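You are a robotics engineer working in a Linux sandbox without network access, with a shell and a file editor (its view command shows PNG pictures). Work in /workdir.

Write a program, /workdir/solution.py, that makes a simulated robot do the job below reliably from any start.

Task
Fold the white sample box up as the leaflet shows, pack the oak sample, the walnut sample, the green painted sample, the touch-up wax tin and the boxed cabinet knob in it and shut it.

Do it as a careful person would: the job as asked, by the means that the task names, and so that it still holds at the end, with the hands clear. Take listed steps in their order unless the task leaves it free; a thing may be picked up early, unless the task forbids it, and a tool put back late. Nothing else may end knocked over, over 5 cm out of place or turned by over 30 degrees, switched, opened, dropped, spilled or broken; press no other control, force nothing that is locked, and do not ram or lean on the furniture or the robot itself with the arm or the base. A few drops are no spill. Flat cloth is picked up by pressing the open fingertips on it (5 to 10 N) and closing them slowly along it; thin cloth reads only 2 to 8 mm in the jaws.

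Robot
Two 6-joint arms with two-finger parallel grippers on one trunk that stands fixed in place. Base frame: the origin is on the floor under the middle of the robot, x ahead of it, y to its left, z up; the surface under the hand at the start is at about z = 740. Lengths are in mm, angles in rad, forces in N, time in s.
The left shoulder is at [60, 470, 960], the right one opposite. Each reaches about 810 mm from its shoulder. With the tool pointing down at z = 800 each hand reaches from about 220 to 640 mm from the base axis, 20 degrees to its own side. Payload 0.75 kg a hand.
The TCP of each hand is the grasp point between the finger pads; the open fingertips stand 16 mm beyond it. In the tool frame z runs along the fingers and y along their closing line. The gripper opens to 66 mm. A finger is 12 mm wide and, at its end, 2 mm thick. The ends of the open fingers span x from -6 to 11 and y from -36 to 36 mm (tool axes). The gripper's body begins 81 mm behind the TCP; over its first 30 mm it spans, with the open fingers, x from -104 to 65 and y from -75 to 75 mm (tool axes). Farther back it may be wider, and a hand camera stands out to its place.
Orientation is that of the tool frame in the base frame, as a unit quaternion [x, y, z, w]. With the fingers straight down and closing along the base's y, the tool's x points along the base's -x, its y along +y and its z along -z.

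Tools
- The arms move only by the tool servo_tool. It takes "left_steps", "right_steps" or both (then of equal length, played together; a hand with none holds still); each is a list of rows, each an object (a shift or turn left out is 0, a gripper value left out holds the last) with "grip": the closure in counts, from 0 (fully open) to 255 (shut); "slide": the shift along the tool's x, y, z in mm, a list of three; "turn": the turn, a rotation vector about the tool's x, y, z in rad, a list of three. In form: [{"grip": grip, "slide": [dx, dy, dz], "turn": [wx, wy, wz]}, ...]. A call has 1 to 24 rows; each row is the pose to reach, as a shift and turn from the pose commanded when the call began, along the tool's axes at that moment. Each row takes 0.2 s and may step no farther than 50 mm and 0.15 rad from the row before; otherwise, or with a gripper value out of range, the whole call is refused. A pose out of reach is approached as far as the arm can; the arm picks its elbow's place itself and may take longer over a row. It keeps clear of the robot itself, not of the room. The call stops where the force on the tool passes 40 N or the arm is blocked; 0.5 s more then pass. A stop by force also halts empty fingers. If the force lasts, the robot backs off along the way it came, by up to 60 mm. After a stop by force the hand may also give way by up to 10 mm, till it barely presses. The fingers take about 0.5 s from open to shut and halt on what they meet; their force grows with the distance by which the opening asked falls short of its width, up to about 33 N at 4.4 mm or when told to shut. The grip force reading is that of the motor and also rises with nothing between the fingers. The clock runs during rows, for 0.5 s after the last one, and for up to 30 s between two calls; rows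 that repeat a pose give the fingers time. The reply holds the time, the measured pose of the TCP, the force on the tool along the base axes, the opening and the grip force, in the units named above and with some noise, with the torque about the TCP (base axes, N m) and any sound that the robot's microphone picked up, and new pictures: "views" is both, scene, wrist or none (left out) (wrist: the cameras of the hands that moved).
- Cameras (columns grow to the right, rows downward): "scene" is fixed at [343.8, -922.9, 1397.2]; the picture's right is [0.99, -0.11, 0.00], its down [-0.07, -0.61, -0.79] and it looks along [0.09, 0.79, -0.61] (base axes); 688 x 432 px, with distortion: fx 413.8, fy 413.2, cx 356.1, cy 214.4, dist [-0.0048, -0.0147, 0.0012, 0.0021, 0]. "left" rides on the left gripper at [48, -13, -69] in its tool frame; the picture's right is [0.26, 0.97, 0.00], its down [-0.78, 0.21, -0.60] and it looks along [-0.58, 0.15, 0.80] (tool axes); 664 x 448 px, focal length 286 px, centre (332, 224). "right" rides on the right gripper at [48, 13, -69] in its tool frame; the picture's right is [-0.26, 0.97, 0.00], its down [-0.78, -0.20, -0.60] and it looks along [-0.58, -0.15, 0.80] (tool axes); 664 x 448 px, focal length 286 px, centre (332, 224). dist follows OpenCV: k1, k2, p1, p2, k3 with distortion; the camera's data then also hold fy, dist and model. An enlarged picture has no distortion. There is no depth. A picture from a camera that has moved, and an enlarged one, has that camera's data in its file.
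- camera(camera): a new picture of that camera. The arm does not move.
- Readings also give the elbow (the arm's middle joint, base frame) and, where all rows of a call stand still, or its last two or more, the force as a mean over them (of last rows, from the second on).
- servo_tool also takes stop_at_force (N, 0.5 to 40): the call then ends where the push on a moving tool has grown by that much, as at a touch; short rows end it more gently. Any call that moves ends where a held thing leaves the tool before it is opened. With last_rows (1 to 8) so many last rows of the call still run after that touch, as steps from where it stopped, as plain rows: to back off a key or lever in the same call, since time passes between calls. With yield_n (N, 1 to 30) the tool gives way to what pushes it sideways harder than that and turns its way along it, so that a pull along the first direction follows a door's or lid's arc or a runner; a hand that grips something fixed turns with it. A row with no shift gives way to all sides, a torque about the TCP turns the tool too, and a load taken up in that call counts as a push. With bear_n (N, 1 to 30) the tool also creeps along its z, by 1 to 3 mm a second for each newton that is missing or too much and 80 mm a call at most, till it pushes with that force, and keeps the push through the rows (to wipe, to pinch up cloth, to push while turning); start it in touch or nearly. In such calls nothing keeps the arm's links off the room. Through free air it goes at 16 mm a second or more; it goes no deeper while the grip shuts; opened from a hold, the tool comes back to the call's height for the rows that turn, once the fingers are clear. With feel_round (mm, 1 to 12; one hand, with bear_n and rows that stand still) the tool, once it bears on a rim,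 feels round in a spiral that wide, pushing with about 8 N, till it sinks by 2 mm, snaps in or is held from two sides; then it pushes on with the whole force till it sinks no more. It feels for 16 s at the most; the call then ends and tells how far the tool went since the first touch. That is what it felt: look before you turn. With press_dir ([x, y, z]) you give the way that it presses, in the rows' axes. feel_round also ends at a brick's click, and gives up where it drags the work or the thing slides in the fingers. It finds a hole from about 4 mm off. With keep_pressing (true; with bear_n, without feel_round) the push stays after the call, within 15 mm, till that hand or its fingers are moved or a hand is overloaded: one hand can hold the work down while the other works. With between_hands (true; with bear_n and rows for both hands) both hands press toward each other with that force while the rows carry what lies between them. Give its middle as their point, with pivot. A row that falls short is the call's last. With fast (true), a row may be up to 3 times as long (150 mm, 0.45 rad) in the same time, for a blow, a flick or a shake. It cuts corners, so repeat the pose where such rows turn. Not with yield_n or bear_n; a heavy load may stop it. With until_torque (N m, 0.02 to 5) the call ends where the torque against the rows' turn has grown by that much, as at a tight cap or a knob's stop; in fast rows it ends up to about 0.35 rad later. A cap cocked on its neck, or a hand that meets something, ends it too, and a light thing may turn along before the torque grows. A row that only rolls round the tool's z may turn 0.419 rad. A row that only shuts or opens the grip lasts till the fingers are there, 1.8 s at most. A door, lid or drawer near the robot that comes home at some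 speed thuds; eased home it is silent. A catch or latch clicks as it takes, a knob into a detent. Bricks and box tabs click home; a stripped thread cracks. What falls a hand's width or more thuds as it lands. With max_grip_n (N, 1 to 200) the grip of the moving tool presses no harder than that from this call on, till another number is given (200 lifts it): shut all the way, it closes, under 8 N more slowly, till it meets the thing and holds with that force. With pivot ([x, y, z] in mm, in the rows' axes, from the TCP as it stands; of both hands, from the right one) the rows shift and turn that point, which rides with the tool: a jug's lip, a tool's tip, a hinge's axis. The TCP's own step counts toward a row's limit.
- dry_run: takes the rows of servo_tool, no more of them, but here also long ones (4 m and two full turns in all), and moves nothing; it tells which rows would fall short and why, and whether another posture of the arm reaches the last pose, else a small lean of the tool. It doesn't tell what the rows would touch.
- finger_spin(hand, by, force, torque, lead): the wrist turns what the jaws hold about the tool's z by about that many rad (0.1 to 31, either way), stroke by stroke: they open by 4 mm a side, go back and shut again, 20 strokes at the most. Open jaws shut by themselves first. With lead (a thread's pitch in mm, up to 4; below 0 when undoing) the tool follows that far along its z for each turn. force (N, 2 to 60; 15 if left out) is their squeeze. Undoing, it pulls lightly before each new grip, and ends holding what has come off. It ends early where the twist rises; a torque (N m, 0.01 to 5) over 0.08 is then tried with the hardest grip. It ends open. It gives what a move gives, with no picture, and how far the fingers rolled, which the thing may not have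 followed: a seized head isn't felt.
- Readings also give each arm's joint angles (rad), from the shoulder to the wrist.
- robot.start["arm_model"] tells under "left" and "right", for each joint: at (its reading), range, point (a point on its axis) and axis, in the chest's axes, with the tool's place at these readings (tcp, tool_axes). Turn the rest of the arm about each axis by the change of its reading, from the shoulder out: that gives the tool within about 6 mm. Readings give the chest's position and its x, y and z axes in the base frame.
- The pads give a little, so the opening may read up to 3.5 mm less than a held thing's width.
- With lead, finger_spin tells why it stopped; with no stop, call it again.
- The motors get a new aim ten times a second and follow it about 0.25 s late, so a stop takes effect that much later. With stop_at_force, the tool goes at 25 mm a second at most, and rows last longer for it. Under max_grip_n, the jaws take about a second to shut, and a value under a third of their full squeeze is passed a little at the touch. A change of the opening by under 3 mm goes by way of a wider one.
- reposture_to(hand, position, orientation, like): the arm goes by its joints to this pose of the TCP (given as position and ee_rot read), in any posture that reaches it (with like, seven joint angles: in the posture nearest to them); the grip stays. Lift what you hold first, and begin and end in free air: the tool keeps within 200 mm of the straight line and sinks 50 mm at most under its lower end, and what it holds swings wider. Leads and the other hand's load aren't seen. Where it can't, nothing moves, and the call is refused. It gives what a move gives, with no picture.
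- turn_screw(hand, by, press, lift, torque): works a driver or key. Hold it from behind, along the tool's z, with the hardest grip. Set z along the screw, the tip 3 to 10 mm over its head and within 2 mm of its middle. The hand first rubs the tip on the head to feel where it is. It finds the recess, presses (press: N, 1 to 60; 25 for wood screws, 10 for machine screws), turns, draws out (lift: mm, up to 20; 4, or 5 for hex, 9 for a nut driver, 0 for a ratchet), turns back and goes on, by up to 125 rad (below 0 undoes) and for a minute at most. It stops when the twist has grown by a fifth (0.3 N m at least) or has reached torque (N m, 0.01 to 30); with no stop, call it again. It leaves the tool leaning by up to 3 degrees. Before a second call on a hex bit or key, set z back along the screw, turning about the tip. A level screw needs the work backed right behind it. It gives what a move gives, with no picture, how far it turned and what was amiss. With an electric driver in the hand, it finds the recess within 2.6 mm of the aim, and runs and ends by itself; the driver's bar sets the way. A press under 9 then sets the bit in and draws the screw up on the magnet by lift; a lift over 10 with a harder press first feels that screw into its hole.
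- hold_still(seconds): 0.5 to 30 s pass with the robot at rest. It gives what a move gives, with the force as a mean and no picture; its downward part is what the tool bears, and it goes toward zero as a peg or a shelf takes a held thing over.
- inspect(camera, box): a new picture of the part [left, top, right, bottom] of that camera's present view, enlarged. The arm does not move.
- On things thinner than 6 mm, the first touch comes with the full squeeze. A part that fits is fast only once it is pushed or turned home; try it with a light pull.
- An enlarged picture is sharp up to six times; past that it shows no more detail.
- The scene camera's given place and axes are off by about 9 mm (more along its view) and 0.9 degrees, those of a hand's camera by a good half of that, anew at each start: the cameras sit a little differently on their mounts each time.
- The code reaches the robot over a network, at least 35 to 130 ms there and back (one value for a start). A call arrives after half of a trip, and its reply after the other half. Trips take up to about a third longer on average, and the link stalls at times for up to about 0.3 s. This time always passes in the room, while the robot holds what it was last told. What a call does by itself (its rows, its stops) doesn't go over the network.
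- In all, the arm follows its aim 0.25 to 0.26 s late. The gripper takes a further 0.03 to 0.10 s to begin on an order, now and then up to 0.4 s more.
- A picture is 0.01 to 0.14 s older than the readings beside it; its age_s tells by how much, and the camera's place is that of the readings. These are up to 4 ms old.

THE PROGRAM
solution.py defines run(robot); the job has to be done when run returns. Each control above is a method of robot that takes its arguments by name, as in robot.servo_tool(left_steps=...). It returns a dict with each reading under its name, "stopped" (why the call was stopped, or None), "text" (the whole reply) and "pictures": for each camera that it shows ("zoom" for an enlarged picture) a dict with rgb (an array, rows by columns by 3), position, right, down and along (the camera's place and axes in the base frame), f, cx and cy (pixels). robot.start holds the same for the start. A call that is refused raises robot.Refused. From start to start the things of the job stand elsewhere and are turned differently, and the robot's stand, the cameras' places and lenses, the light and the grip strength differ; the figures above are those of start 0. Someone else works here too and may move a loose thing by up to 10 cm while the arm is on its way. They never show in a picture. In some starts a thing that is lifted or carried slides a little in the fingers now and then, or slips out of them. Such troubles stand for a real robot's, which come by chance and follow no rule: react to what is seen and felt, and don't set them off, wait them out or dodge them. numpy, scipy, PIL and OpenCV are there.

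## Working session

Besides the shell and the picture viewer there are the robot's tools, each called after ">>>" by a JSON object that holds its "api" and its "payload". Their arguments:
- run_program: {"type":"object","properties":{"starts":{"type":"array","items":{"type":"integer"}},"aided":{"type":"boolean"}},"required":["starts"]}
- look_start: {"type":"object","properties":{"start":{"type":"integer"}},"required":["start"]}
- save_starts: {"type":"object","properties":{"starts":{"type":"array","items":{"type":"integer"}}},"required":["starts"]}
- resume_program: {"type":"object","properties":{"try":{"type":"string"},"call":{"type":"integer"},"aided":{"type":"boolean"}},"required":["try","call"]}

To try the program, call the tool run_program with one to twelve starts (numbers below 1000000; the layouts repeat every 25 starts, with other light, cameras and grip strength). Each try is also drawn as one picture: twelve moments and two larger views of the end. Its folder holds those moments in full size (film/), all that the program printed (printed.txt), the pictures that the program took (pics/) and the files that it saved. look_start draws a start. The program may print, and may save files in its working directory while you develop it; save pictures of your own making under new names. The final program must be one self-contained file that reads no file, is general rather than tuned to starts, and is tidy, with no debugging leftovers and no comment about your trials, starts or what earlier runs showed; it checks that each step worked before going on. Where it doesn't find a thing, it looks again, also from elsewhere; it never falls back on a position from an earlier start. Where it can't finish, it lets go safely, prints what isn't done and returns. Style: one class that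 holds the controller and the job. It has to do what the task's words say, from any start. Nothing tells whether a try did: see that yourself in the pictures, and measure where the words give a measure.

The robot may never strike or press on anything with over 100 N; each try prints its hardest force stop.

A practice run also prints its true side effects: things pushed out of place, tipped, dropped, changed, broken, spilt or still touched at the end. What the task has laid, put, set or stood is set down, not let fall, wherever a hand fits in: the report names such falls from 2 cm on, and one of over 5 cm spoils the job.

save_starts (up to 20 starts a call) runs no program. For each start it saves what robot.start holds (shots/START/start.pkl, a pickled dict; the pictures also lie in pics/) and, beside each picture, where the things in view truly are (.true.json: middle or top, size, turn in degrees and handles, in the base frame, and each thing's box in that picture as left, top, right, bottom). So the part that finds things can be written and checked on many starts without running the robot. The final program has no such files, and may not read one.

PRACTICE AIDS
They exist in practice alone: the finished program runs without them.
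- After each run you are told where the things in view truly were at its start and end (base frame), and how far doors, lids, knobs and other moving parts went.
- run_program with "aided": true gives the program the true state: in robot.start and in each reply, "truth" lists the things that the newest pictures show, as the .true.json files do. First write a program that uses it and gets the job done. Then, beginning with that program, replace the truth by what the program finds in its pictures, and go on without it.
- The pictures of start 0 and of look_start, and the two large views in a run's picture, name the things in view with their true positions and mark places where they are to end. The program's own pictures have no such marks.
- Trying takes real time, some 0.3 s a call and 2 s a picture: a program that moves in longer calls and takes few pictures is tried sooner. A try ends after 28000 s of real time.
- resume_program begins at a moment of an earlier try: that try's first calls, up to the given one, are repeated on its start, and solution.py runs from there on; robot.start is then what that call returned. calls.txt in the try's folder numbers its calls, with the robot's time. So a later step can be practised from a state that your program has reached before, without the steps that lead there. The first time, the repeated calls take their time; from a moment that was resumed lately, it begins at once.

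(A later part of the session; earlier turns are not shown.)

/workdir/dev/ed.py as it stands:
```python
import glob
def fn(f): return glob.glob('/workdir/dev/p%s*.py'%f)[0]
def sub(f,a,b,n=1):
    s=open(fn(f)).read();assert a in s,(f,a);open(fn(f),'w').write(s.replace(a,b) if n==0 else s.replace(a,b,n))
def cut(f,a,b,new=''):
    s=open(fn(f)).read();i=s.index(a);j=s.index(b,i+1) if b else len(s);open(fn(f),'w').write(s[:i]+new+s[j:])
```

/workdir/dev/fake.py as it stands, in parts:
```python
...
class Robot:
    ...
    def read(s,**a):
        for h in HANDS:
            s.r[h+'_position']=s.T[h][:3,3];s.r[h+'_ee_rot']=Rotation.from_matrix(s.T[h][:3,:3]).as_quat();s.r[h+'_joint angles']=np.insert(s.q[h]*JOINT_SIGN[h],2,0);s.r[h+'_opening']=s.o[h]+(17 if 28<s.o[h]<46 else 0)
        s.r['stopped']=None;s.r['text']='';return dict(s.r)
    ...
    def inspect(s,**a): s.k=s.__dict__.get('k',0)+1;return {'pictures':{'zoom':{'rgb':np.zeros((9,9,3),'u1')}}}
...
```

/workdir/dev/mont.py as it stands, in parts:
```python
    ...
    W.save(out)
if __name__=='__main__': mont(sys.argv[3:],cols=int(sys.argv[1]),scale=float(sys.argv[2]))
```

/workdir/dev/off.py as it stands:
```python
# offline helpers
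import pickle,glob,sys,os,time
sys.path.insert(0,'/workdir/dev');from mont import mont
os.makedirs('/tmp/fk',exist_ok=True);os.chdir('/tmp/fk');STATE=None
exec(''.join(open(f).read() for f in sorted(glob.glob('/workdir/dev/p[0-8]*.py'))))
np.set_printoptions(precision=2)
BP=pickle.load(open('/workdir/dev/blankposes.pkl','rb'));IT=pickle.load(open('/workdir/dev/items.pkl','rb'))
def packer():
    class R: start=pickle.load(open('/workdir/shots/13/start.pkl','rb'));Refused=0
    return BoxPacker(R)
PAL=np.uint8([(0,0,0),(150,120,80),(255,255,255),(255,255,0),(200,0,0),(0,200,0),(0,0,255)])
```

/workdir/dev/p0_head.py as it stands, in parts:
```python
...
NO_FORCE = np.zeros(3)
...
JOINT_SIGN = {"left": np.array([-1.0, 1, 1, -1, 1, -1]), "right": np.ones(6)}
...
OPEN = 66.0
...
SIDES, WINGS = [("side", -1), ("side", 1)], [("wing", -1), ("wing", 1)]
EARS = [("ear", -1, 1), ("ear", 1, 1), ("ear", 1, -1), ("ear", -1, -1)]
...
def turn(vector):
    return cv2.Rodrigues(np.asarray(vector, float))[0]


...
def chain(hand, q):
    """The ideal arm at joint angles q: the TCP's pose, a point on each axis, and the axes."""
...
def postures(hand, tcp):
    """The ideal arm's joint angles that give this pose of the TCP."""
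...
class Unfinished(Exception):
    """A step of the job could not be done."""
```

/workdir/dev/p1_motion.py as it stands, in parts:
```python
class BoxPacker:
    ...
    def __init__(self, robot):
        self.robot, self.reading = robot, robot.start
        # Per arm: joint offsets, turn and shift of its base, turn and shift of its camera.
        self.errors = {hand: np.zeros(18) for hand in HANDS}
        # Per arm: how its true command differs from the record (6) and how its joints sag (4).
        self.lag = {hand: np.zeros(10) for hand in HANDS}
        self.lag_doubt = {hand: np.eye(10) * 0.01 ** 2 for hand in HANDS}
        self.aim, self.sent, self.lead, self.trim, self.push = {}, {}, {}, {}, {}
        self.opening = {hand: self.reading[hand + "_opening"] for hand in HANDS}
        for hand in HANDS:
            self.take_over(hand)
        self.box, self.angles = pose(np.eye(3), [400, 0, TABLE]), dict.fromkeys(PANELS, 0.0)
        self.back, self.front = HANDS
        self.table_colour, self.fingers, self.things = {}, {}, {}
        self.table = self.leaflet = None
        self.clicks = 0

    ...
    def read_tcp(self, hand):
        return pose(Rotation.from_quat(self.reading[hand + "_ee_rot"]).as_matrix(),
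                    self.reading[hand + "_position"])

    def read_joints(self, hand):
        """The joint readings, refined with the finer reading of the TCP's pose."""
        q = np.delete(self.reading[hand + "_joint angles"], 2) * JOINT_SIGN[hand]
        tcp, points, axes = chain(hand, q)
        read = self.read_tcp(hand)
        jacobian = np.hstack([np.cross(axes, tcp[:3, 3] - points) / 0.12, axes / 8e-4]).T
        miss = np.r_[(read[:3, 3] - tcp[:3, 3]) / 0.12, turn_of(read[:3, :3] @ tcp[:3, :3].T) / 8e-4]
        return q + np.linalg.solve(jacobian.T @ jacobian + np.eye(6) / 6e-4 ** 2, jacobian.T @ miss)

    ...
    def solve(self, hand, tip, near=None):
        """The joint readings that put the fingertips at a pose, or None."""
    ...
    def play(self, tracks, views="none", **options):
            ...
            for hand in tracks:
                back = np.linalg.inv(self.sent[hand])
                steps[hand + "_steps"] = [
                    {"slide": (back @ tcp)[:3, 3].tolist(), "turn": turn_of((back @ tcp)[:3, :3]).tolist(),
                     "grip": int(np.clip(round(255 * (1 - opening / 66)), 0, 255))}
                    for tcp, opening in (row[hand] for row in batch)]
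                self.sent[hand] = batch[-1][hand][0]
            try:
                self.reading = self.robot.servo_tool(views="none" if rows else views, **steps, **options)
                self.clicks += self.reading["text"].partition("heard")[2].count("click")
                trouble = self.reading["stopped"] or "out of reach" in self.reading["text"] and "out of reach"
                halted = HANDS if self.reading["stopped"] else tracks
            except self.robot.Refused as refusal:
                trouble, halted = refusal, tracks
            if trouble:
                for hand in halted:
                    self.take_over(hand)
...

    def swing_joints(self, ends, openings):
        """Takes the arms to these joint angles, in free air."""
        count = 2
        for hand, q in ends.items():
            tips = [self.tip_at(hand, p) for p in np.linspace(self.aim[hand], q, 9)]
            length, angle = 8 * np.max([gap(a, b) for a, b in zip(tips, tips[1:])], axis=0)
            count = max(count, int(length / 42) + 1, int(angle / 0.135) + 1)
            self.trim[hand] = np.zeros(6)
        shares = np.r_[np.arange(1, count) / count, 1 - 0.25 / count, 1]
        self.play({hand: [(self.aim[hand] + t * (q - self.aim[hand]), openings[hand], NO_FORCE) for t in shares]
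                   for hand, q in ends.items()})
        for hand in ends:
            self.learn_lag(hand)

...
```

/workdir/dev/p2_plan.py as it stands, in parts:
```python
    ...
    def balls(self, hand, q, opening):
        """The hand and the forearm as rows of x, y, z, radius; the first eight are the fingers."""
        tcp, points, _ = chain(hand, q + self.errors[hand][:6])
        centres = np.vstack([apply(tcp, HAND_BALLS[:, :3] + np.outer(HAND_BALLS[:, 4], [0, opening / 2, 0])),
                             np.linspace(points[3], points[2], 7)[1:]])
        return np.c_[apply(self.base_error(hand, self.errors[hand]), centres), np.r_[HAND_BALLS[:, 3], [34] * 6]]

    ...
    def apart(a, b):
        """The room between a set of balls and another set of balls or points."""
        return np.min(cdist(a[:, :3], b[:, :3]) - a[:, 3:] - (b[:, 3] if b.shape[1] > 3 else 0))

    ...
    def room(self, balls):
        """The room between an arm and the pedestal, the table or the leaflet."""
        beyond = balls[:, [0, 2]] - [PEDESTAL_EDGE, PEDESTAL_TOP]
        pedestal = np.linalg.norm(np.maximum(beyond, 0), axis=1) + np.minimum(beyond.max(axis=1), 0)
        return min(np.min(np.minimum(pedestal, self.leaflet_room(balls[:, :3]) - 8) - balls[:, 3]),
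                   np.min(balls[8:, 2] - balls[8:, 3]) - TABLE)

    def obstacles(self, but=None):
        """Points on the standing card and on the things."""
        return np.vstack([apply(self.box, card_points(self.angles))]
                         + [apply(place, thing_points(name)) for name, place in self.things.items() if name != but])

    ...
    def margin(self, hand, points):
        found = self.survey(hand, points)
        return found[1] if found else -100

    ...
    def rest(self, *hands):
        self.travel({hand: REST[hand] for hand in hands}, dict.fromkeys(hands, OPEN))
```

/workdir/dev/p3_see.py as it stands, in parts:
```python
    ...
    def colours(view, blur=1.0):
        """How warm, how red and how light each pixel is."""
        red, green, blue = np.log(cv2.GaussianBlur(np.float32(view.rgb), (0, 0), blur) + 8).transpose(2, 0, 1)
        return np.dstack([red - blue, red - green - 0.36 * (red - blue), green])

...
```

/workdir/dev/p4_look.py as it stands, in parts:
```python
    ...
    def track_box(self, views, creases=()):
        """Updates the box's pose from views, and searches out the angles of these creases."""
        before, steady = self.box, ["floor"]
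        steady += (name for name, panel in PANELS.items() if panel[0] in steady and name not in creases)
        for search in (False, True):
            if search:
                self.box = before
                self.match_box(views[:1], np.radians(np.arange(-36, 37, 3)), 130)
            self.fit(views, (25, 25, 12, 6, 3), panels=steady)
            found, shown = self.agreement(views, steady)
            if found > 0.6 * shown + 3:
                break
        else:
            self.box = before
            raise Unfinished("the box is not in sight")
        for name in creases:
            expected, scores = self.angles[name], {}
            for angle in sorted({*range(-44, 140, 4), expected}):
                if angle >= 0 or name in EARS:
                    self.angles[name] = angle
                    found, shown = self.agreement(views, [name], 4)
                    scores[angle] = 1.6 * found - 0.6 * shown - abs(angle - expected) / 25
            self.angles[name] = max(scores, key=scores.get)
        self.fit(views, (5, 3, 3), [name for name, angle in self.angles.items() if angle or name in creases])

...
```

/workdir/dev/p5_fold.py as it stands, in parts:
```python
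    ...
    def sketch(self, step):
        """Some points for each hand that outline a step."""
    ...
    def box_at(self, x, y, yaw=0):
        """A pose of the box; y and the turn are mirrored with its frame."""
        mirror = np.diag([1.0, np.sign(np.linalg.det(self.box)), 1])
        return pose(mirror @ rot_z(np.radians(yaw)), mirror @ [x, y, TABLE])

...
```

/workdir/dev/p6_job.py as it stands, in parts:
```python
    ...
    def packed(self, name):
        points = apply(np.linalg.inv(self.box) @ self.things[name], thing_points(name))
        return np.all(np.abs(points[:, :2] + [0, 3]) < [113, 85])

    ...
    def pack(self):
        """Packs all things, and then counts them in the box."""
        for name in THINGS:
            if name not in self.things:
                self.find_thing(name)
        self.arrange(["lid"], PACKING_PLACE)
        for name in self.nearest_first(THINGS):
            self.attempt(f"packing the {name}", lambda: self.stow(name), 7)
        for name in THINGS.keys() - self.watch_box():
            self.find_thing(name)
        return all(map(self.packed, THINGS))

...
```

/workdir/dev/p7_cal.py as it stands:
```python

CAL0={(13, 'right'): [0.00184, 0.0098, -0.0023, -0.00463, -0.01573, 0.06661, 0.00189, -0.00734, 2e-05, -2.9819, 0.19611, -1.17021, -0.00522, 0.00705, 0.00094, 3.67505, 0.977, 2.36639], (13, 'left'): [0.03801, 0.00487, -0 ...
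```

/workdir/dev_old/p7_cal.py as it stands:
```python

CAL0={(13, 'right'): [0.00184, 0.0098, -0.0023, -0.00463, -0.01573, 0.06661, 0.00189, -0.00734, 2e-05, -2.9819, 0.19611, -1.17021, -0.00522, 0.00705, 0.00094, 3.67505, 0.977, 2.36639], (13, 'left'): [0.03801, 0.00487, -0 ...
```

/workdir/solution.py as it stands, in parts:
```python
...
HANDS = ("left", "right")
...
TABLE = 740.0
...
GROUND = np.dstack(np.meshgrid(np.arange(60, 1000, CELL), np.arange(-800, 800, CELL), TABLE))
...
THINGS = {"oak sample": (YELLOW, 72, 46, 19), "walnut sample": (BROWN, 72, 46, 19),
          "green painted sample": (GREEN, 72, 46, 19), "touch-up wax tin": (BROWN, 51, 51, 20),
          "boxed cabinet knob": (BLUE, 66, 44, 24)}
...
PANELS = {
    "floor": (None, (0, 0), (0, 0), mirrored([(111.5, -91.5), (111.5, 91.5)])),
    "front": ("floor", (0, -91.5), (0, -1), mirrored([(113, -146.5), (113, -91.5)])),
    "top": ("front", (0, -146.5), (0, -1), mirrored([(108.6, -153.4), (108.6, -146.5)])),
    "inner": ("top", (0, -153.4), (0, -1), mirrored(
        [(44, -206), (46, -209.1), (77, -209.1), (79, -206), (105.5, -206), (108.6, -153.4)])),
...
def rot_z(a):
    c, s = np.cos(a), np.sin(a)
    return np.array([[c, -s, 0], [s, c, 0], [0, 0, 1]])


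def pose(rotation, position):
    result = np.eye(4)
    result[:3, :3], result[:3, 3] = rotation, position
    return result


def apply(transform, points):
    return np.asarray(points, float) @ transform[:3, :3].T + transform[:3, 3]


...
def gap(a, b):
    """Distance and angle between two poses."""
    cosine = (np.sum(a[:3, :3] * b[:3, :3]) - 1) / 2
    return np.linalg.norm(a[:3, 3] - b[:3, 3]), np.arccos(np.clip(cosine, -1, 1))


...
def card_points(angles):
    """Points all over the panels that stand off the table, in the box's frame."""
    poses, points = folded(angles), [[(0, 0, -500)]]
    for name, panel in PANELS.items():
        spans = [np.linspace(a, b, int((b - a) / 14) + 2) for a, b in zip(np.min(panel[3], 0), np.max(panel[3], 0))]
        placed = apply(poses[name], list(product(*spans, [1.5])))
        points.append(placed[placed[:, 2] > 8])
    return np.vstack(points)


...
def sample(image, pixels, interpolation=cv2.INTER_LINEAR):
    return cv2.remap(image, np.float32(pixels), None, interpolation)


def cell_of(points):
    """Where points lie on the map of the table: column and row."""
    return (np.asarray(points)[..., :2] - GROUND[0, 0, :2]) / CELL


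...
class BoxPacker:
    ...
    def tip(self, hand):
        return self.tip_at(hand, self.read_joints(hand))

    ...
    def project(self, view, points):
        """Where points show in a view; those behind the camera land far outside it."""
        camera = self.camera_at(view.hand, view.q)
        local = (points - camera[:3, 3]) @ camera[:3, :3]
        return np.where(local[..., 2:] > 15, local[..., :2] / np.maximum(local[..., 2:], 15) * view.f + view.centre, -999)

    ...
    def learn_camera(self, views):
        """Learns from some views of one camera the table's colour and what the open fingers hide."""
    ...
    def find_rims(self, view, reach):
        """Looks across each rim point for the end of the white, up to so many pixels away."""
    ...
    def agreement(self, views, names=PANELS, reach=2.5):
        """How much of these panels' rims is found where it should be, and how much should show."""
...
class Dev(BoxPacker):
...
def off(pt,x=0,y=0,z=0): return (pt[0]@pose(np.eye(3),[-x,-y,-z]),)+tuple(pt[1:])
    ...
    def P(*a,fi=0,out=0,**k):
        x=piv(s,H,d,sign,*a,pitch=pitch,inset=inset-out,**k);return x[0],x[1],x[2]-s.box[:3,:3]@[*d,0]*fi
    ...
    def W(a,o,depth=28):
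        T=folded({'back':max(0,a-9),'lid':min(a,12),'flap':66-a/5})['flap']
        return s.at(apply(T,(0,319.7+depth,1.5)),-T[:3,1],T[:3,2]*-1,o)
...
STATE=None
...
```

```bash
cd /workdir/dev; cp p8_dev.py ../dev_old/p8_dev_v2.py; rm -f p7_cal.py; cat > p8_dev.py <<'E'

import pickle, json, os, time, re, zlib, sys
np.set_printoptions(precision=1, suppress=True, linewidth=200)
SHORT={'left side':'LS','right side':'RS','left front ear':'LFE','right front ear':'RFE','left back ear':'LBE','right back ear':'RBE','front wall':'FW','wall top':'WT','inner wall':'IW','back wall':'BW','lid':'LID','left lid wing':'LW','right lid wing':'RW','lid flap':'FLAP'}
def mine(k,m):
    s={'L':-m,'R':m}.get(k[0])
    return {'FW':'front','WT':'top','IW':'inner','BW':'back','LID':'lid','FLAP':'flap'}.get(k) or (('side',s) if k[1]=='S' else ('wing',s) if k[1]=='W' else ('ear',s,1 if k[1]=='B' else -1))
class Counting:
    def __init__(self,robot): self._r=robot;self.start=robot.start;self.Refused=robot.Refused;self.calls=0;self.truth={};self.fresh={}
    def __getattr__(self,k):
        def f(**a):
            r=getattr(self._r,k)(**a);self.calls+=1
            if r.get('pictures') and r.get('truth'): self.fresh={t['name'].replace('white sample box','').strip():t for t in r['truth']};self.truth.update(self.fresh)
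            return r
        return f
class Stop(Exception): pass
class Dev(BoxPacker):
    snaps=True;until=99;limit=99
    def __init__(s,robot):
        super().__init__(Counting(robot));s.out=open('notes.txt','w');s.n=0;s.scene=None;s.states={};s.stage=0;s.depth=0;s.nv=0
        if STATE:
            d=pickle.loads(zlib.decompress(STATE));s.robot.calls=d.pop('calls');s.__dict__.update(d);s.depth=0
        s.fails=0
    def dump(s):
        d={k:v for k,v in s.__dict__.items() if k not in('robot','out','states','reading','until','snaps','limit')};d['calls']=s.robot.calls
        return zlib.compress(pickle.dumps(d))
    def save(s): s.states[s.n]=s.dump();pickle.dump(s.states,open('states.pkl','wb'))
    def keep(s,views,*extra):
        s.nv+=1;pickle.dump((s.dump(),[{**v.__dict__,'rgb':cv2.imencode('.png',v.rgb)[1],'kinds':None,'clear':None} for v in views],extra),open('v%03d.pkl'%s.nv,'wb'))
    def note(s,*a): print('t%.0f'%s.reading['time_s'],*a,file=s.out,flush=True)
    def local(s,h): return apply(np.linalg.inv(s.box),s.tip(h)[:3,3])
    def play(s,tracks,**k):
        try: super().play(tracks,**k)
        except Unfinished as e: s.note('STOP',e,[(s.local(h),s.reading[h+'_ft_force']) for h in HANDS]);raise
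        finally:
            if 'heard' in s.reading['text']: s.note('heard',s.reading['text'].partition('heard')[2].splitlines()[0])
    def true_pose(s):
        T=s.robot.fresh;m=np.sign(np.linalg.det(s.box))
        if '' not in T: return None
        M={'left side':(-111.5,0),'right side':(111.5,0),'front wall':(0,-91.5),'back wall':(0,91.5)}
        X=np.array([(0,0)]+[M[k] for k in M if k in T]);Y=np.array([T['']['centre'][:2]]+[T[k]['pivot'][:2] for k in M if k in T])
        x=X-X.mean(0);y=Y-Y.mean(0);a=np.radians(T['']['yaw'])
        a=np.arctan2((x[:,0]*y[:,1]-x[:,1]*y[:,0]).sum()+4000*np.sin(a),(x*y).sum()+4000*np.cos(a))
        return pose(rot_z(a)@np.diag([m,1,1]),[*(Y.mean(0)-rot_z(a)[:2,:2]@X.mean(0)),TABLE])
    def compare(s,all=False,show=()):
        T=s.robot.fresh;m=int(np.sign(np.linalg.det(s.box)));B=s.true_pose();yaw=lambda B:np.degrees(np.arctan2(B[1,0],B[0,0]))
        x='box %.0f %.0f %.1f'%(*s.box[:2,3],yaw(s.box))
        if B is not None: x+=' err %.1f %.1f %.1f'%(*(s.box-B)[:2,3],yaw(s.box)-yaw(B))+(' tilt%d'%T['']['tilt'] if T['']['tilt']>1 else '')
        for k,a in SHORT.items():
            p=s.angles[mine(a,m)]
            if k in T and (abs(T[k]['now']-p)>4 or mine(a,m) in show or all and abs(T[k]['now'])>1): x+=' %s%.0f/%.0f'%(a,p,T[k]['now'])
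            elif mine(a,m) in show: x+=' %s%.0f/?'%(a,p)
        return x
    def snap(s,tag,centre=(0,40,40),size=260,say=False):
        if s.scene is None: s.scene={k:v for k,v in s.robot.start['pictures']['scene'].items() if k!='rgb'}
        s.n+=1
        if s.snaps:
            sc=s.scene;c=apply(s.box,centre)-sc['position'];z=c@sc['along'];u=c@sc['right']/z*sc['f']+sc['cx'];v=c@sc['down']/z*sc['f']+sc['cy'];w=size/z*sc['f']
            r=s.robot.inspect(camera='scene',box=[int(max(0,u-w)),int(max(0,v-w)),int(min(688,u+w)),int(min(432,v+w))])
            cv2.imwrite('s%03d_%s.jpg'%(s.n,re.sub(r'\W+','_',tag)),r['pictures']['zoom']['rgb'][...,::-1])
            if say: s.note('  #%d'%s.n,tag,s.compare())
        s.save()
    def wait(s,t):
        super().wait(t);s.snap(sys._getframe(1).f_code.co_name,say=True)
    def track_box(s,views,creases=()):
        s.keep(views,creases)
        try: super().track_box(views,creases)
        finally: s.note('  v%d'%s.nv,sys._getframe(1).f_code.co_name[:5],s.compare(show=creases),'ag %.0f/%.0f'%s.agreement(views))
    def note_things(s,views):
        before=dict(s.things);by=sys._getframe(1).f_code.co_name
        if by!='watch_box': s.keep(views)
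        r=super().note_things(views);x=[]
        for n in r:
            t=s.robot.fresh.get(n);P=s.things[n];e=np.r_[P[:2,3]-t['centre'][:2],0 if 'tin' in n else (np.degrees(np.arctan2(P[1,0],P[0,0]))-t['yaw']+90)%180-90] if t else np.zeros(3)
            if by!='watch_box' and n==getattr(s,'cur',n) or np.abs(e).max()>9 or n not in before or gap(before[n],P)[0]>15: x.append('%s %.0f %.0f err %s'%(n[:4],*P[:2,3],e if t else '?'))
        if x or by!='watch_box': s.note('  v%d'%s.nv,by[:5],'; '.join(x))
        return r
    def find_thing(s,name): s.cur=name;super().find_thing(name)
    def carry(s,name,plan,rise):
        s.cur=name;s.note('  carry',name[:4],plan[0],plan[1][:2,3],plan[2][:2,3]);super().carry(name,plan,rise)
    def fetch(s,name,k): s.note('  fetch',name[:4]);super().fetch(name,k)
    def drag_box(s,goal): s.note('  drag to %.0f %.0f %.0f'%(*goal[:2,3],np.degrees(np.arctan2(goal[1,0],goal[0,0]))));super().drag_box(goal)
    def map_table(s,views):
        super().map_table(views);s.keep(views)
    def stages(s): return list(super().stages())[s.stage:s.until]
    def attempt(s,what,step,*a):
        def logged():
            if s.depth==1: s.snap(what)
            s.note('>'*s.depth,what,'#%d'%s.n)
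            try: r=step()
            except Unfinished as e:
                s.note('!!',what,e);s.snap('trouble',say=True);s.fails+=1
                if s.fails>=s.limit: raise Stop
                raise
            if not r and s.depth==1:
                s.note('!! not done');s.fails+=1
                if s.fails>=s.limit: s.snap('undone',say=True);raise Stop
            return r
        s.depth+=1
        try: super().attempt(what,logged,*a)
        finally: s.depth-=1
        if s.depth==0: s.stage+=1
    def run(s):
        try: super().run()
        except Stop: return
        s.snap('end');s.note('END #%d'%s.n,s.compare(True),{k[:4]:apply(np.linalg.inv(s.true_pose()),t['centre']).round().tolist() for k,t in s.robot.truth.items() if k in THINGS} if s.true_pose() is not None else '')
E
cat > mk.sh <<'E'
#!/bin/bash
# dev build: parts + experiment on stdin;  mk.sh [run-glob snap-number] embeds the saved state
cd /workdir; cat dev/p[0-8]*.py > solution.py
python3 - "$@" <<'P' >> solution.py
import sys,glob,pickle,zlib
if len(sys.argv)>2:
    d=sorted(glob.glob('runs/%s'%sys.argv[1])+glob.glob('runs/%s_*'%sys.argv[1].zfill(3)))[0];S=pickle.load(open(d+'/states.pkl','rb'))[int(sys.argv[2])]
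    print('STATE=%r'%S);print('resume',d,'call',pickle.loads(zlib.decompress(S))['calls'],file=sys.stderr)
else: print('STATE=None')
P
cat >> solution.py; python3 -c "import ast;ast.parse(open('solution.py').read())"
E
cat >> off.py <<'E'
def loadv(run,k):
    d=sorted(glob.glob('/workdir/runs/%s'%run)+glob.glob('/workdir/runs/%s_*'%str(run).zfill(3)))[0]
    S,V,X=pickle.load(open(d+'/v%03d.pkl'%k,'rb'));s=packer();s.__dict__.update(pickle.loads(zlib.decompress(S)))
    return s,[SimpleNamespace(**{**v,'rgb':cv2.imdecode(v['rgb'],1)}) for v in V],X
def overlay(s,v,reach=4):
    im=v.rgb.copy();r=s.find_rims(v,reach)
    for p,f,o in zip(r.pixels,r.found,r.offsets): cv2.circle(im,np.int32(p*4),5,(255,0,0) if not f else (0,200,0) if abs(o)<1 else (0,80,255),-1,cv2.LINE_AA,2)
    return im
def grid(ims,c=2,k=1):
    ims=list(ims);ims+=[ims[0]*0]*(-len(ims)%c)
    cv2.imwrite('/tmp/m.png',cv2.resize(np.vstack([np.hstack(ims[i:i+c]) for i in range(0,len(ims),c)])[...,::-1],None,fx=k,fy=k,interpolation=cv2.INTER_AREA))
E
python3 - <<'E'
exec(open('/workdir/dev/ed.py').read())
sub(4,'''        steady += (name for name, panel in PANELS.items() if panel[0] in steady and name not in creases)
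''','''        for name, panel in PANELS.items():
            if panel[0] in steady and name not in creases:
                steady.append(name)
''')
E
cat > /tmp/t.py <<'E'
exec(open('/workdir/dev/off.py').read())
ims=[]
for r,k in(('066_start1',8),('067_start5',10),('067_start10',10),('067_start21',10),('067_start22',10)):
    V,B,E=pickle.load(open('/workdir/runs/%s/views.pkl'%r,'rb'));s=packer();s.box=B;s.errors=E
    for h in HANDS: s.learn_camera([v for v in V if v.hand==h])
    t=time.time();s.map_table(V[:k]);n=s.note_things(V[:k]);print(r,len(n),s.table[:,0].min(0),s.table[:,0].max(0),None if s.leaflet is None else (s.leaflet[:2,3],np.degrees(np.arcsin(s.leaflet[1,0]))),time.time()-t)
    A=np.zeros((*GROUND.shape[:2],3));W=np.zeros(GROUND.shape[:2])+1e-3
    for v in V[:k]:
        p=s.project(v,GROUND);w=sample(v.clear,p,0);A+=sample(v.rgb,p)*w[...,None];W+=w
    im=np.uint8(A/W[...,None]).copy();cv2.polylines(im,[np.int32(cell_of(s.table))],True,(255,0,0))
    if s.leaflet is not None: cv2.polylines(im,[np.int32(cell_of(apply(s.leaflet,[(0,-210,0),(0,210,0)])))],False,(0,0,255))
    ims.append(im.transpose(1,0,2)[::-1,::-1])
grid(ims,3,1.3)
E
python3 /tmp/t.py
```

```text
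066_start1 4 [ 184. -572.] [832. 636.] (array([610., -68.]), np.float64(0.0)) 0.5305418968200684
067_start5 5 [ 228. -572.] [932. 636.] (array([714.07, -29.38]), np.float64(-3.0000000000000004)) 0.7901120185852051
067_start10 5 [ 188. -520.] [884. 684.] (array([638.07, 210.62]), np.float64(-3.0000000000000004)) 0.8515353202819824
067_start21 5 [ 268. -616.] [984. 592.] (array([758.15,  27.92]), np.float64(-4.5)) 0.7752914428710938
067_start22 5 [ 188. -616.] [880. 588.] (array([634.15,  76.08]), np.float64(4.5)) 0.9221608638763428
```

View /tmp/m.png

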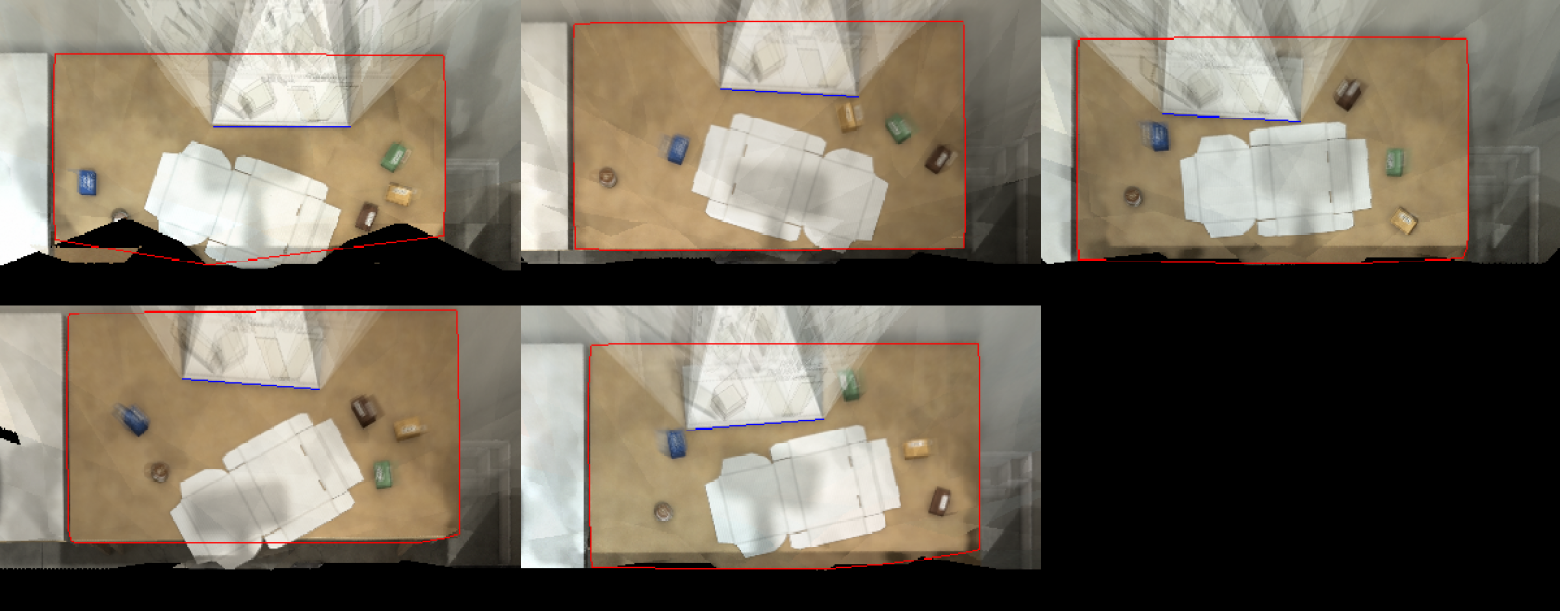

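```bash
cd /workdir/dev; cat > /tmp/t2.py <<'E'
exec(open('/workdir/dev/off.py').read())
for r,k in(('066_start1',8),('067_start5',10),('067_start10',10),('067_start21',10),('067_start22',10)):
    V,B,E=pickle.load(open('/workdir/runs/%s/views.pkl'%r,'rb'));s=packer();s.box=B;s.errors=E;V=V[:k]
    for h in HANDS: s.learn_camera([v for v in V if v.hand==h])
    s.map_table(V)
    L=np.ma.array([sample(s.colours(v)[...,2],s.project(v,GROUND)) for v in V],mask=[sample(v.clear,s.project(v,GROUND),0)==0 for v in V])[...,75:325]
    D=(L[:,2:]-L[:,:-2]);st=np.ma.median(D.mean(axis=0),axis=1).filled(0)
    i=np.argsort(-abs(st))[:6];print(r,GROUND[0,0],GROUND.shape,[(int(GROUND[j+1,0,0]),round(st[j],2)) for j in i])
E
python3 /tmp/t2.py
```

```text
066_start1 [  60. -800.  740.] (400, 235, 3) [(60, np.float64(0.62)), (60, np.float64(0.48)), (60, np.float64(-0.43)), (60, np.float64(-0.28)), (60, np.float64(0.26)), (60, np.float64(-0.12))]
067_start5 [  60. -800.  740.] (400, 235, 3) [(60, np.float64(0.68)), (60, np.float64(-0.43)), (60, np.float64(0.41)), (60, np.float64(0.32)), (60, np.float64(-0.25)), (60, np.float64(-0.19))]
067_start10 [  60. -800.  740.] (400, 235, 3) [(60, np.float64(0.56)), (60, np.float64(0.49)), (60, np.float64(-0.3)), (60, np.float64(-0.24)), (60, np.float64(0.24)), (60, np.float64(0.22))]
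067_start21 [  60. -800.  740.] (400, 235, 3) [(60, np.float64(0.7)), (60, np.float64(-0.49)), (60, np.float64(0.47)), (60, np.float64(0.3)), (60, np.float64(-0.28)), (60, np.float64(-0.13))]
067_start22 [  60. -800.  740.] (400, 235, 3) [(60, np.float64(0.6)), (60, np.float64(0.59)), (60, np.float64(-0.44)), (60, np.float64(-0.4)), (60, np.float64(0.19)), (60, np.float64(0.12))]
```

```bash
cd /workdir/dev; sed -i 's/\[...,75:325\]/[:,75:325,:90]/; s/D=(L\[:,2:\]-L\[:,:-2\])/D=(L[...,2:]-L[...,:-2])/; s/D.mean(axis=0),axis=1/D.mean(axis=0),axis=0/; s/GROUND\[j+1,0,0\]),round(st\[j\],2)/GROUND[0,j+1,0]),round(float(st[j]),2)/; s/GROUND\[0,0\],GROUND.shape,//' /tmp/t2.py; python3 /tmp/t2.py
```

```text
066_start1 [(176, 0.62), (240, 0.24), (236, 0.13), (244, 0.12), (180, 0.11), (184, 0.06)]
067_start5 [(232, 0.69), (228, 0.49), (236, 0.26), (196, -0.15), (192, -0.12), (200, -0.1)]
067_start10 [(188, 0.38), (240, 0.32), (244, 0.26), (236, 0.11), (192, 0.05), (248, 0.05)]
067_start21 [(276, 0.42), (272, 0.23), (204, -0.08), (280, 0.08), (200, -0.08), (192, 0.07)]
067_start22 [(240, 0.31), (188, 0.23), (236, 0.22), (244, 0.13), (232, 0.05), (192, 0.04)]
```

```bash
cd /workdir/dev; cat > fake.py <<'E'
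# kinematic stand-in for the whole job: python3 fake.py layout...
exec(open('/workdir/dev/off.py').read())
import traceback
class Robot:
    class Refused(Exception): pass
    def __init__(s):
        s.start=pickle.load(open('/workdir/shots/13/start.pkl','rb'));s.r=dict(s.start);s.q={};s.o={};s.t=0
        for h in HANDS: s.q[h]=np.delete(s.r[h+'_joint angles'],2)*JOINT_SIGN[h];s.o[h]=66
        s.T={h:chain(h,s.q[h])[0] for h in HANDS}
    def servo_tool(s,**a):
        T0=dict(s.T);p=s.p
        for i in range(len(a.get('left_steps') or a['right_steps'])):
            s.t+=.2
            for h in HANDS:
                if h+'_steps' in a:
                    r=a[h+'_steps'][i];s.T[h]=T0[h]@pose(turn(r['turn']),r['slide']);s.o[h]=66*(1-r['grip']/255);Q=postures(h,s.T[h])
                    if Q: s.q[h]=min(Q,key=lambda q:abs(q-s.q[h]).sum())
                    else: p.warn('cmd',-1)
        s.t+=.7;return s.read()
    def read(s,seconds=0):
        s.t+=seconds
        for h in HANDS:
            q=s.p.aim[h];T=chain(h,q)[0]
            s.r[h+'_position']=T[:3,3];s.r[h+'_ee_rot']=Rotation.from_matrix(T[:3,:3]).as_quat();s.r[h+'_joint angles']=np.insert(q*JOINT_SIGN[h],2,0);s.r[h+'_opening']=s.o[h]
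        s.r['stopped']=None;s.r['text']='heard click click';return dict(s.r)
    hold_still=read
class Fake(BoxPacker):
    def warn(s,k,v):
        f=sys._getframe(2)
        while f.f_code.co_name in('play','move','go','servo_tool','swing_joints','travel','swing'): f=f.f_back
        k=(k,s.what,f.f_code.co_name);s.W[k]=min(s.W.get(k,99),round(v))
    def play(s,tracks,**k):
        free=sys._getframe(1).f_code.co_name=='swing_joints';O=s.obstacles()
        for i in range(len(list(tracks.values())[0])):
            B={h:s.balls(h,*(tracks[h][i][:2] if h in tracks else(s.aim[h],s.opening[h]))) for h in HANDS}
            for n,v,lim in(('hands',s.apart(*B.values()),3),('room',min(s.room(B[h]) for h in tracks),-2),('card',min(s.apart(B[h],O) for h in tracks) if free else 99,2)):
                if v<lim: s.warn(n,v)
        super().play(tracks,**k)
    def pictures(s,*h): s.play({x:[(s.aim[x],OPEN,NO_FORCE)] for x in h});return list(h)
    def track_box(s,v,c=()):
        if not v: raise Unfinished('no view')
    def note_things(s,v): return list(THINGS) if v else []
    def jaws(s,h): return 48
    def get_bearings(s):
        n=s.layout;c,a=BP[n][:2];s.box=pose(rot_z(a)@np.diag([np.sign(np.cos(a)),1,1]),[*c,TABLE]);s.back,s.front=HANDS[::int(np.sign(np.cos(a)))]
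        e={1:176,5:232,10:188,21:276,22:188}.get(n,np.clip(apply(s.box,(0,80,0))[0]-190,175,280))
        s.table=np.float32([[(e,-560)],[(e+700,-560)],[(e+700,620)],[(e,620)]]);s.leaflet=pose(np.eye(3),[e+440,0,TABLE])
        s.things={k:pose(rot_z(np.radians(t['yaw'])),[*t['centre'][:2],TABLE]) for k,t in IT[n].items()};s.rest(*HANDS);return True
    def attempt(s,what,step,*a):
        s.what=what.replace('folding the ','').replace('packing the ','')[:14]
        def f():
            try: return step()
            except Unfinished as e: s.L.append('!!%s: %s'%(s.what,e));raise
        super().attempt(what,f,*a)
    def drag_box(s,g): super().drag_box(g);s.L.append('D(%s %.0f %.0f %.0f)'%(''.join(w[0] for w in s.what.split()),*g[:2,3],np.degrees(np.arcsin(g[1,0]))))
    def fetch(s,n,k): super().fetch(n,k);s.L.append('fetch-'+n[:3])
    def carry(s,n,p,r): super().carry(n,p,r);s.L.append(('' if s.packed(n) else 'park-')+n[:3]+str(p[0][0])+('f' if p[0][1] else ''))
if __name__=='__main__':
  for n in map(int,sys.argv[1:]):
    r=Robot();s=Fake(r);r.p=s;s.layout=n;s.W={};s.L=[];t=time.time();s.run()
    print(n,'sim %.0f cpu %.0f'%(r.t,time.time()-t),' '.join(s.L),' '.join('%s/%s/%s:%d'%(*k,v) for k,v in s.W.items()))
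E
export OMP_NUM_THREADS=1; python3 fake.py 13 5 21 1
```

```text
Stopped, as folding the near side did not work: the flap does not come off the table. Not done: folding the near side, folding the far side, folding the near back ear, folding the far back ear, folding the far front ear, folding the near front ear, folding the front wall, folding the near wing, folding the far wing, folding the lid's flap, packing the things, shutting the lid.
13 sim 325 cpu 6 D(ns 426 -35 0) !!near side: the flap does not come off the table !!near side: the flap does not come off the table !!near side: the flap does not come off the table !!near side: the flap does not come off the table !!near side: the flap does not come off the table 
Stopped, as folding the near side did not work: the flap does not come off the table. Not done: folding the near side, folding the far side, folding the near back ear, folding the far back ear, folding the far front ear, folding the near front ear, folding the front wall, folding the near wing, folding the far wing, folding the lid's flap, packing the things, shutting the lid.
5 sim 344 cpu 6 park-oak20 D(sto 426 35 0) !!setting the oa: the flap does not come off the table !!setting the oa: the flap does not come off the table !!setting the oa: the flap does not come off the table !!setting the oa: the flap does not come off the table !!setting the oa: the flap does not come off the table 
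Stopped, as folding the near side did not work: the flap does not come off the table. Not done: folding the near side, folding the far side, folding the near back ear, folding the far back ear, folding the far front ear, folding the near front ear, folding the front wall, folding the near wing, folding the far wing, folding the lid's flap, packing the things, shutting the lid.
21 sim 346 cpu 7 park-tou0 D(stt 468 -35 0) !!setting the to: the flap does not come off the table !!setting the to: the flap does not come off the table !!setting the to: the flap does not come off the table !!setting the to: the flap does not come off the table !!setting the to: the flap does not come off the table 
Stopped, as folding the near side did not work: the flap does not come off the table. Not done: folding the near side, folding the far side, folding the near back ear, folding the far back ear, folding the far front ear, folding the near front ear, folding the front wall, folding the near wing, folding the far wing, folding the lid's flap, packing the things, shutting the lid.
1 sim 328 cpu 7 D(ns 420 -50 3) !!near side: the flap does not come off the table !!near side: the flap does not come off the table !!near side: the flap does not come off the table !!near side: the flap does not come off the table !!near side: the flap does not come off the table 
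```

```bash
cd /workdir/dev; sed -i 's/def jaws(s,h): return 48/def jaws(s,h): return 49/; s/^        s.what=what.replace/        old=getattr(s,"what","");s.what=what.replace/; s/^        super().attempt(what,f,\*a)/        super().attempt(what,f,*a);s.what=old/' fake.py; grep -h "piv" ../runs/049*/notes.txt ../runs/05[1-9]*/notes.txt | cut -c1-190; export OMP_NUM_THREADS=1; (python3 fake.py 0 1 2 3 4 5 6 7 8 9 10 11 12 > /tmp/a.txt &  python3 fake.py 13 14 15 16 17 18 19 20 21 22 23 24 > /tmp/b.txt; wait); cat /tmp/a.txt /tmp/b.txt | grep -v "^The box is" | cut -c1-520
```

```text
3 piv t30 L [-35.7  53.1   3.9] 2.7 R [130.3 -80.   17.5] 51.6 | [[416, -34, 741], -1, 0] RS28
8 piv t72 L [27.5 77.6  3.7] 2.7 R [-126.2  -69.3   13.6] 42.3 | [[412, -39, 741], -4, 0] RS85 RBE-12
11 piv t89 L [27.5 79.4  3.6] 2.7 R [-130.9  -72.3   16.3] 52.2 | [[414, -39, 741], -3, 0] LS30 RS85 RBE-12
26 piv t205 L [ 0.7 70.8  5.9] 2.9 R [ -15.3 -175.3   16.1] 52.0 | [[422, -38, 741], 0, 0] LS88 LFE93 RFE84 LBE97 RBE88 WT6 IW25
44 piv t275 L [122.2 284.   14.2] 44.1 R [-62.1 188.6   4.5] 2.4 | [[415, -157, 741], 2, 0] LS90 RS89 LBE97 RBE88 RW30
49 piv t317 L [-116.9  276.9   11.2] 34.6 R [ 30.  188.6   4.3] 1.8 | [[422, -151, 742], 4, 0] LS90 RS89 LBE97 RBE88 WT83 IW97 LW4 RW101
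50 piv t324 L [-122.   280.    14.9] 50.1 R [ 28.8 173.2   4. ] 2.5 | [[412, -159, 742], -3, 0] LS90 RS89 LBE97 RBE88 IW96 LW35 RW101
55 piv t366 L [ 18.2 338.   14.2] 50.5 R [-19.9 189.1   4.1] 2.1 | [[413, -157, 742], -4, 0] LS90 RS89 LBE97 RBE88 IW96 LW101 RW101 FLAP35
Stopped, as packing the things did not work: the box is out of reach. Not done: packing the things, shutting the lid.
0 sim 415 cpu 10 park-tou10 D(ns 426 -35 0) D(fs 390 -80 0) D(nw 450 -100 0) D(t 390 -35 0) !!things: the box is out of reach !!things: the box is out of reach !!things: the box is out of reach 
Stopped, as packing the things did not work: the box is out of reach. Not done: packing the things, shutting the lid.
1 sim 435 cpu 11 D(ns 420 -50 3) park-wal0 D(fs 390 -80 0) D(nw 420 -100 0) D(fw 390 -145 0) D(t 390 -35 0) !!things: the box is out of reach !!things: the box is out of reach !!things: the box is out of reach 
Stopped, as packing the things did not work: the box is out of reach. Not done: packing the things, shutting the lid.
2 sim 415 cpu 12 D(ns 420 -35 0) D(fs 390 -80 0) D(nw 420 -100 0) D(fw 390 -145 0) D(t 390 -35 0) !!things: the box is out of reach !!things: the box is out of reach !!things: the box is out of reach 
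Stopped, as packing the things did not work: the box is out of reach. Not done: packing the things, shutting the lid.
3 sim 416 cpu 11 park-box0 D(ns 426 -35 0) D(fs 390 -80 0) D(nw 450 -100 0) D(t 390 -35 0) !!things: the box is out of reach !!things: the box is out of reach !!things: the box is out of reach 
Stopped, as packing the things did not work: the box is out of reach. Not done: packing the things, shutting the lid.
4 sim 501 cpu 20 park-oak0 park-wal38 D(ns 474 -35 -3) D(fs 396 -95 0) D(fbe 420 -20 0) D(nw 462 -100 0) D(fw 456 -70 0) D(lf 414 -175 0) D(t 396 -35 0) !!things: the box is out of reach !!things: the box is out of reach !!things: the box is out of reach 
Stopped, as packing the things did not work: the box is out of reach. Not done: packing the things, shutting the lid.
5 sim 435 cpu 15 park-oak20 D(ns 426 35 0) park-box0 D(fs 390 80 0) D(nw 450 100 0) D(t 390 35 0) !!things: the box is out of reach !!things: the box is out of reach !!things: the box is out of reach 
Stopped, as packing the things did not work: the box is out of reach. Not done: packing the things, shutting the lid.
6 sim 434 cpu 15 D(ns 420 -35 0) park-gre0 D(fs 390 -80 0) D(nw 420 -100 0) D(fw 390 -145 0) D(t 390 -35 0) !!things: the box is out of reach !!things: the box is out of reach !!things: the box is out of reach 
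Stopped, as packing the things did not work: the box is out of reach. Not done: packing the things, shutting the lid.
7 sim 402 cpu 10 park-wal0 D(fs 390 -80 0) D(nw 450 -100 0) D(t 390 -35 0) !!things: the box is out of reach !!things: the box is out of reach !!things: the box is out of reach 
Stopped, as packing the things did not work: the box is out of reach. Not done: packing the things, shutting the lid.
8 sim 412 cpu 10 park-box0 D(ns 438 -20 3) D(fs 390 -80 0) D(nw 450 -100 0) D(t 390 -35 0) !!things: the box is out of reach !!things: the box is out of reach !!things: the box is out of reach 
Stopped, as packing the things did not work: the box is out of reach. Not done: packing the things, shutting the lid.
9 sim 441 cpu 9 park-box0 D(ns 426 -35 0) park-oak0 D(fs 390 -80 0) D(nw 420 -100 0) D(t 390 -35 0) !!things: the box is out of reach !!things: the box is out of reach !!things: the box is out of reach 
Stopped, as packing the things did not work: the box is out of reach. Not done: packing the things, shutting the lid.
10 sim 436 cpu 11 D(ns 426 -35 0) park-oak0 park-gre0 D(fs 390 -80 0) D(nw 420 -100 0) D(t 390 -35 0) !!things: the box is out of reach !!things: the box is out of reach !!things: the box is out of reach 
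Stopped, as packing the things did not work: the box is out of reach. Not done: packing the things, shutting the lid.
11 sim 413 cpu 11 park-tou0 D(ns 438 -20 3) D(fs 390 -80 0) D(nw 450 -100 0) D(t 390 -35 0) !!things: the box is out of reach !!things: the box is out of reach !!things: the box is out of reach 
Stopped, as packing the things did not work: the box is out of reach. Not done: packing the things, shutting the lid.
12 sim 382 cpu 9 D(fs 390 -80 0) D(nw 450 -100 0) D(t 390 -35 0) !!things: the box is out of reach !!things: the box is out of reach !!things: the box is out of reach 
Stopped, as packing the things did not work: the box is out of reach. Not done: packing the things, shutting the lid.
13 sim 433 cpu 13 D(ns 426 -35 0) park-oak0 park-gre0 D(fs 390 -80 0) D(nw 450 -100 0) D(t 390 -35 0) !!things: the box is out of reach !!things: the box is out of reach !!things: the box is out of reach 
Stopped, as packing the things did not work: the box is out of reach. Not done: packing the things, shutting the lid.
14 sim 420 cpu 10 park-box0 D(ns 420 -50 3) D(fs 390 -80 0) D(nw 420 -100 0) D(t 390 -35 0) !!things: the box is out of reach !!things: the box is out of reach !!things: the box is out of reach 
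Stopped, as packing the things did not work: the box is out of reach. Not done: packing the things, shutting the lid.
15 sim 396 cpu 13 D(ns 438 -20 3) D(fs 390 -80 0) D(nw 450 -100 0) D(t 390 -35 0) !!things: the box is out of reach !!things: the box is out of reach !!things: the box is out of reach 
Stopped, as packing the things did not work: the box is out of reach. Not done: packing the things, shutting the lid.
16 sim 416 cpu 12 park-wal0 D(ns 426 -35 0) D(fs 390 -80 0) D(nw 450 -100 0) D(t 390 -35 0) !!things: the box is out of reach !!things: the box is out of reach !!things: the box is out of reach 
Stopped, as packing the things did not work: the box is out of reach. Not done: packing the things, shutting the lid.
17 sim 413 cpu 14 park-wal0 D(ns 432 -20 3) D(fs 390 -80 0) D(nw 450 -100 0) D(t 390 -35 0) !!things: the box is out of reach !!things: the box is out of reach !!things: the box is out of reach 
Stopped, as packing the things did not work: the box is out of reach. Not done: packing the things, shutting the lid.
18 sim 430 cpu 14 park-box0 park-tou10 D(ns 462 -35 0) D(fs 390 -80 0) D(nw 450 -100 0) D(t 390 -35 0) !!things: the box is out of reach !!things: the box is out of reach !!things: the box is out of reach 
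Stopped, as packing the things did not work: the box is out of reach. Not done: packing the things, shutting the lid.
19 sim 438 cpu 10 park-box0 D(ns 420 -35 0) D(fs 390 -80 0) D(nw 420 -100 0) D(fw 390 -145 0) D(t 390 -35 0) !!things: the box is out of reach !!things: the box is out of reach !!things: the box is out of reach 
Stopped, as packing the things did not work: the box is out of reach. Not done: packing the things, shutting the lid.
20 sim 476 cpu 16 park-oak0 park-box0 park-wal0 D(ns 420 -35 0) D(fs 390 -80 0) D(nw 420 -100 0) D(fw 390 -145 0) D(t 390 -35 0) !!things: the box is out of reach !!things: the box is out of reach !!things: the box is out of reach 
Stopped, as packing the things did not work: the box is out of reach. Not done: packing the things, shutting the lid.
21 sim 446 cpu 17 park-tou0 D(ns 468 -35 0) D(fs 390 -80 0) D(nw 456 -100 0) D(fw 456 -70 0) D(lf 414 -175 0) D(t 396 -35 0) !!things: the box is out of reach !!things: the box is out of reach !!things: the box is out of reach 
Stopped, as packing the things did not work: the box is out of reach. Not done: packing the things, shutting the lid.
22 sim 432 cpu 11 park-tou0 park-box0 D(ns 426 -35 0) D(fs 390 -80 0) D(nw 420 -100 0) D(t 390 -35 0) !!things: the box is out of reach !!things: the box is out of reach !!things: the box is out of reach 
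Stopped, as packing the things did not work: the box is out of reach. Not done: packing the things, shutting the lid.
23 sim 412 cpu 11 park-tou0 D(ns 426 -35 0) D(fs 390 -80 0) D(nw 450 -100 0) D(t 390 -35 0) !!things: the box is out of reach !!things: the box is out of reach !!things: the box is out of reach 
Stopped, as packing the things did not work: the box is out of reach. Not done: packing the things, shutting the lid.
24 sim 413 cpu 13 park-box0 D(ns 426 -35 0) D(fs 390 -80 0) D(nw 450 -100 0) D(t 390 -35 0) !!things: the box is out of reach !!things: the box is out of reach !!things: the box is out of reach 
```

```bash
cd /workdir/dev; cat > /tmp/t.py <<'E'
exec(open('/workdir/dev/off.py').read())
s=packer();s.angles['flap']=62
s.box=s.box_at(390,-35)
for h,P in s.sketch('lid').items(): print(h,[int(s.margin(h,[p])) for p in P],[round(s.solve(h,p[0])[5],1).item() for p in P])
for st,ys in ((SIDES[0],(-35,-70)),(SIDES[1],(-35,-55,-75)),*((e,(-35,-60)) for e in EARS),('inner',(-35,-60)),(WINGS[0],(-100,-130,-160)),(WINGS[1],(-70,-100,-130,-160)),('flap',(-100,-130,-160))):
    print(st,' | '.join('y%d: '%y+' '.join('/'.join('%d'%min(30,s.margin(h,P)) for h,P in (setattr(s,'box',s.box_at(x,y)) or s.sketch(st)).items()).replace('-100','X') for x in(390,405,420,435)) for y in ys))
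E
python3 /tmp/t.py
```

```text
right [65, 55, 43, 51] [0.9, 0.9, -1.0, -1.1]
left [55, 37, 87, 21, 76, 56, 20, 13, 23] [0.3, 0.4, -0.6, -0.8, -0.5, 2.0, 2.8, 2.9, 1.5]
('side', -1) y-35: -11/19 -1/18 9/16 22/15 | y-70: -11/15 -1/14 9/12 17/11
('side', 1) y-35: 4/19 -1/18 -3/16 X/15 | y-55: 1/17 2/15 1/14 -10/13 | y-75: 10/14 1/13 1/12 0/10
('ear', -1, 1) y-35: 15/29 27/28 30/26 30/24 | y-60: 15/29 27/30 30/29 29/27
('ear', 1, 1) y-35: 12/29 13/28 9/26 -4/24 | y-60: 18/29 6/30 -7/29 X/27
('ear', 1, -1) y-35: 30/20 28/19 18/17 16/16 | y-60: 30/17 30/16 27/14 19/13
('ear', -1, -1) y-35: 15/20 18/19 20/17 23/16 | y-60: 13/17 15/16 18/14 21/13
inner y-35: 28/19 30/18 30/16 30/15 | y-60: 25/16 28/15 30/13 30/12
('wing', -1) y-100: -2/11 6/14 11/17 14/20 | y-130: -2/6 6/5 16/8 18/11 | y-160: -2/10 6/9 19/7 23/6
('wing', 1) y-70: 0/10 3/13 6/15 7/18 | y-100: 6/7 8/6 8/6 3/8 | y-130: 12/11 7/10 2/9 2/8 | y-160: 3/14 4/13 0/12 -2/11
flap y-100: 30/7 30/10 30/12 30/15 | y-130: 30/8 30/7 30/6 27/6 | y-160: 30/12 27/11 24/10 20/9
```

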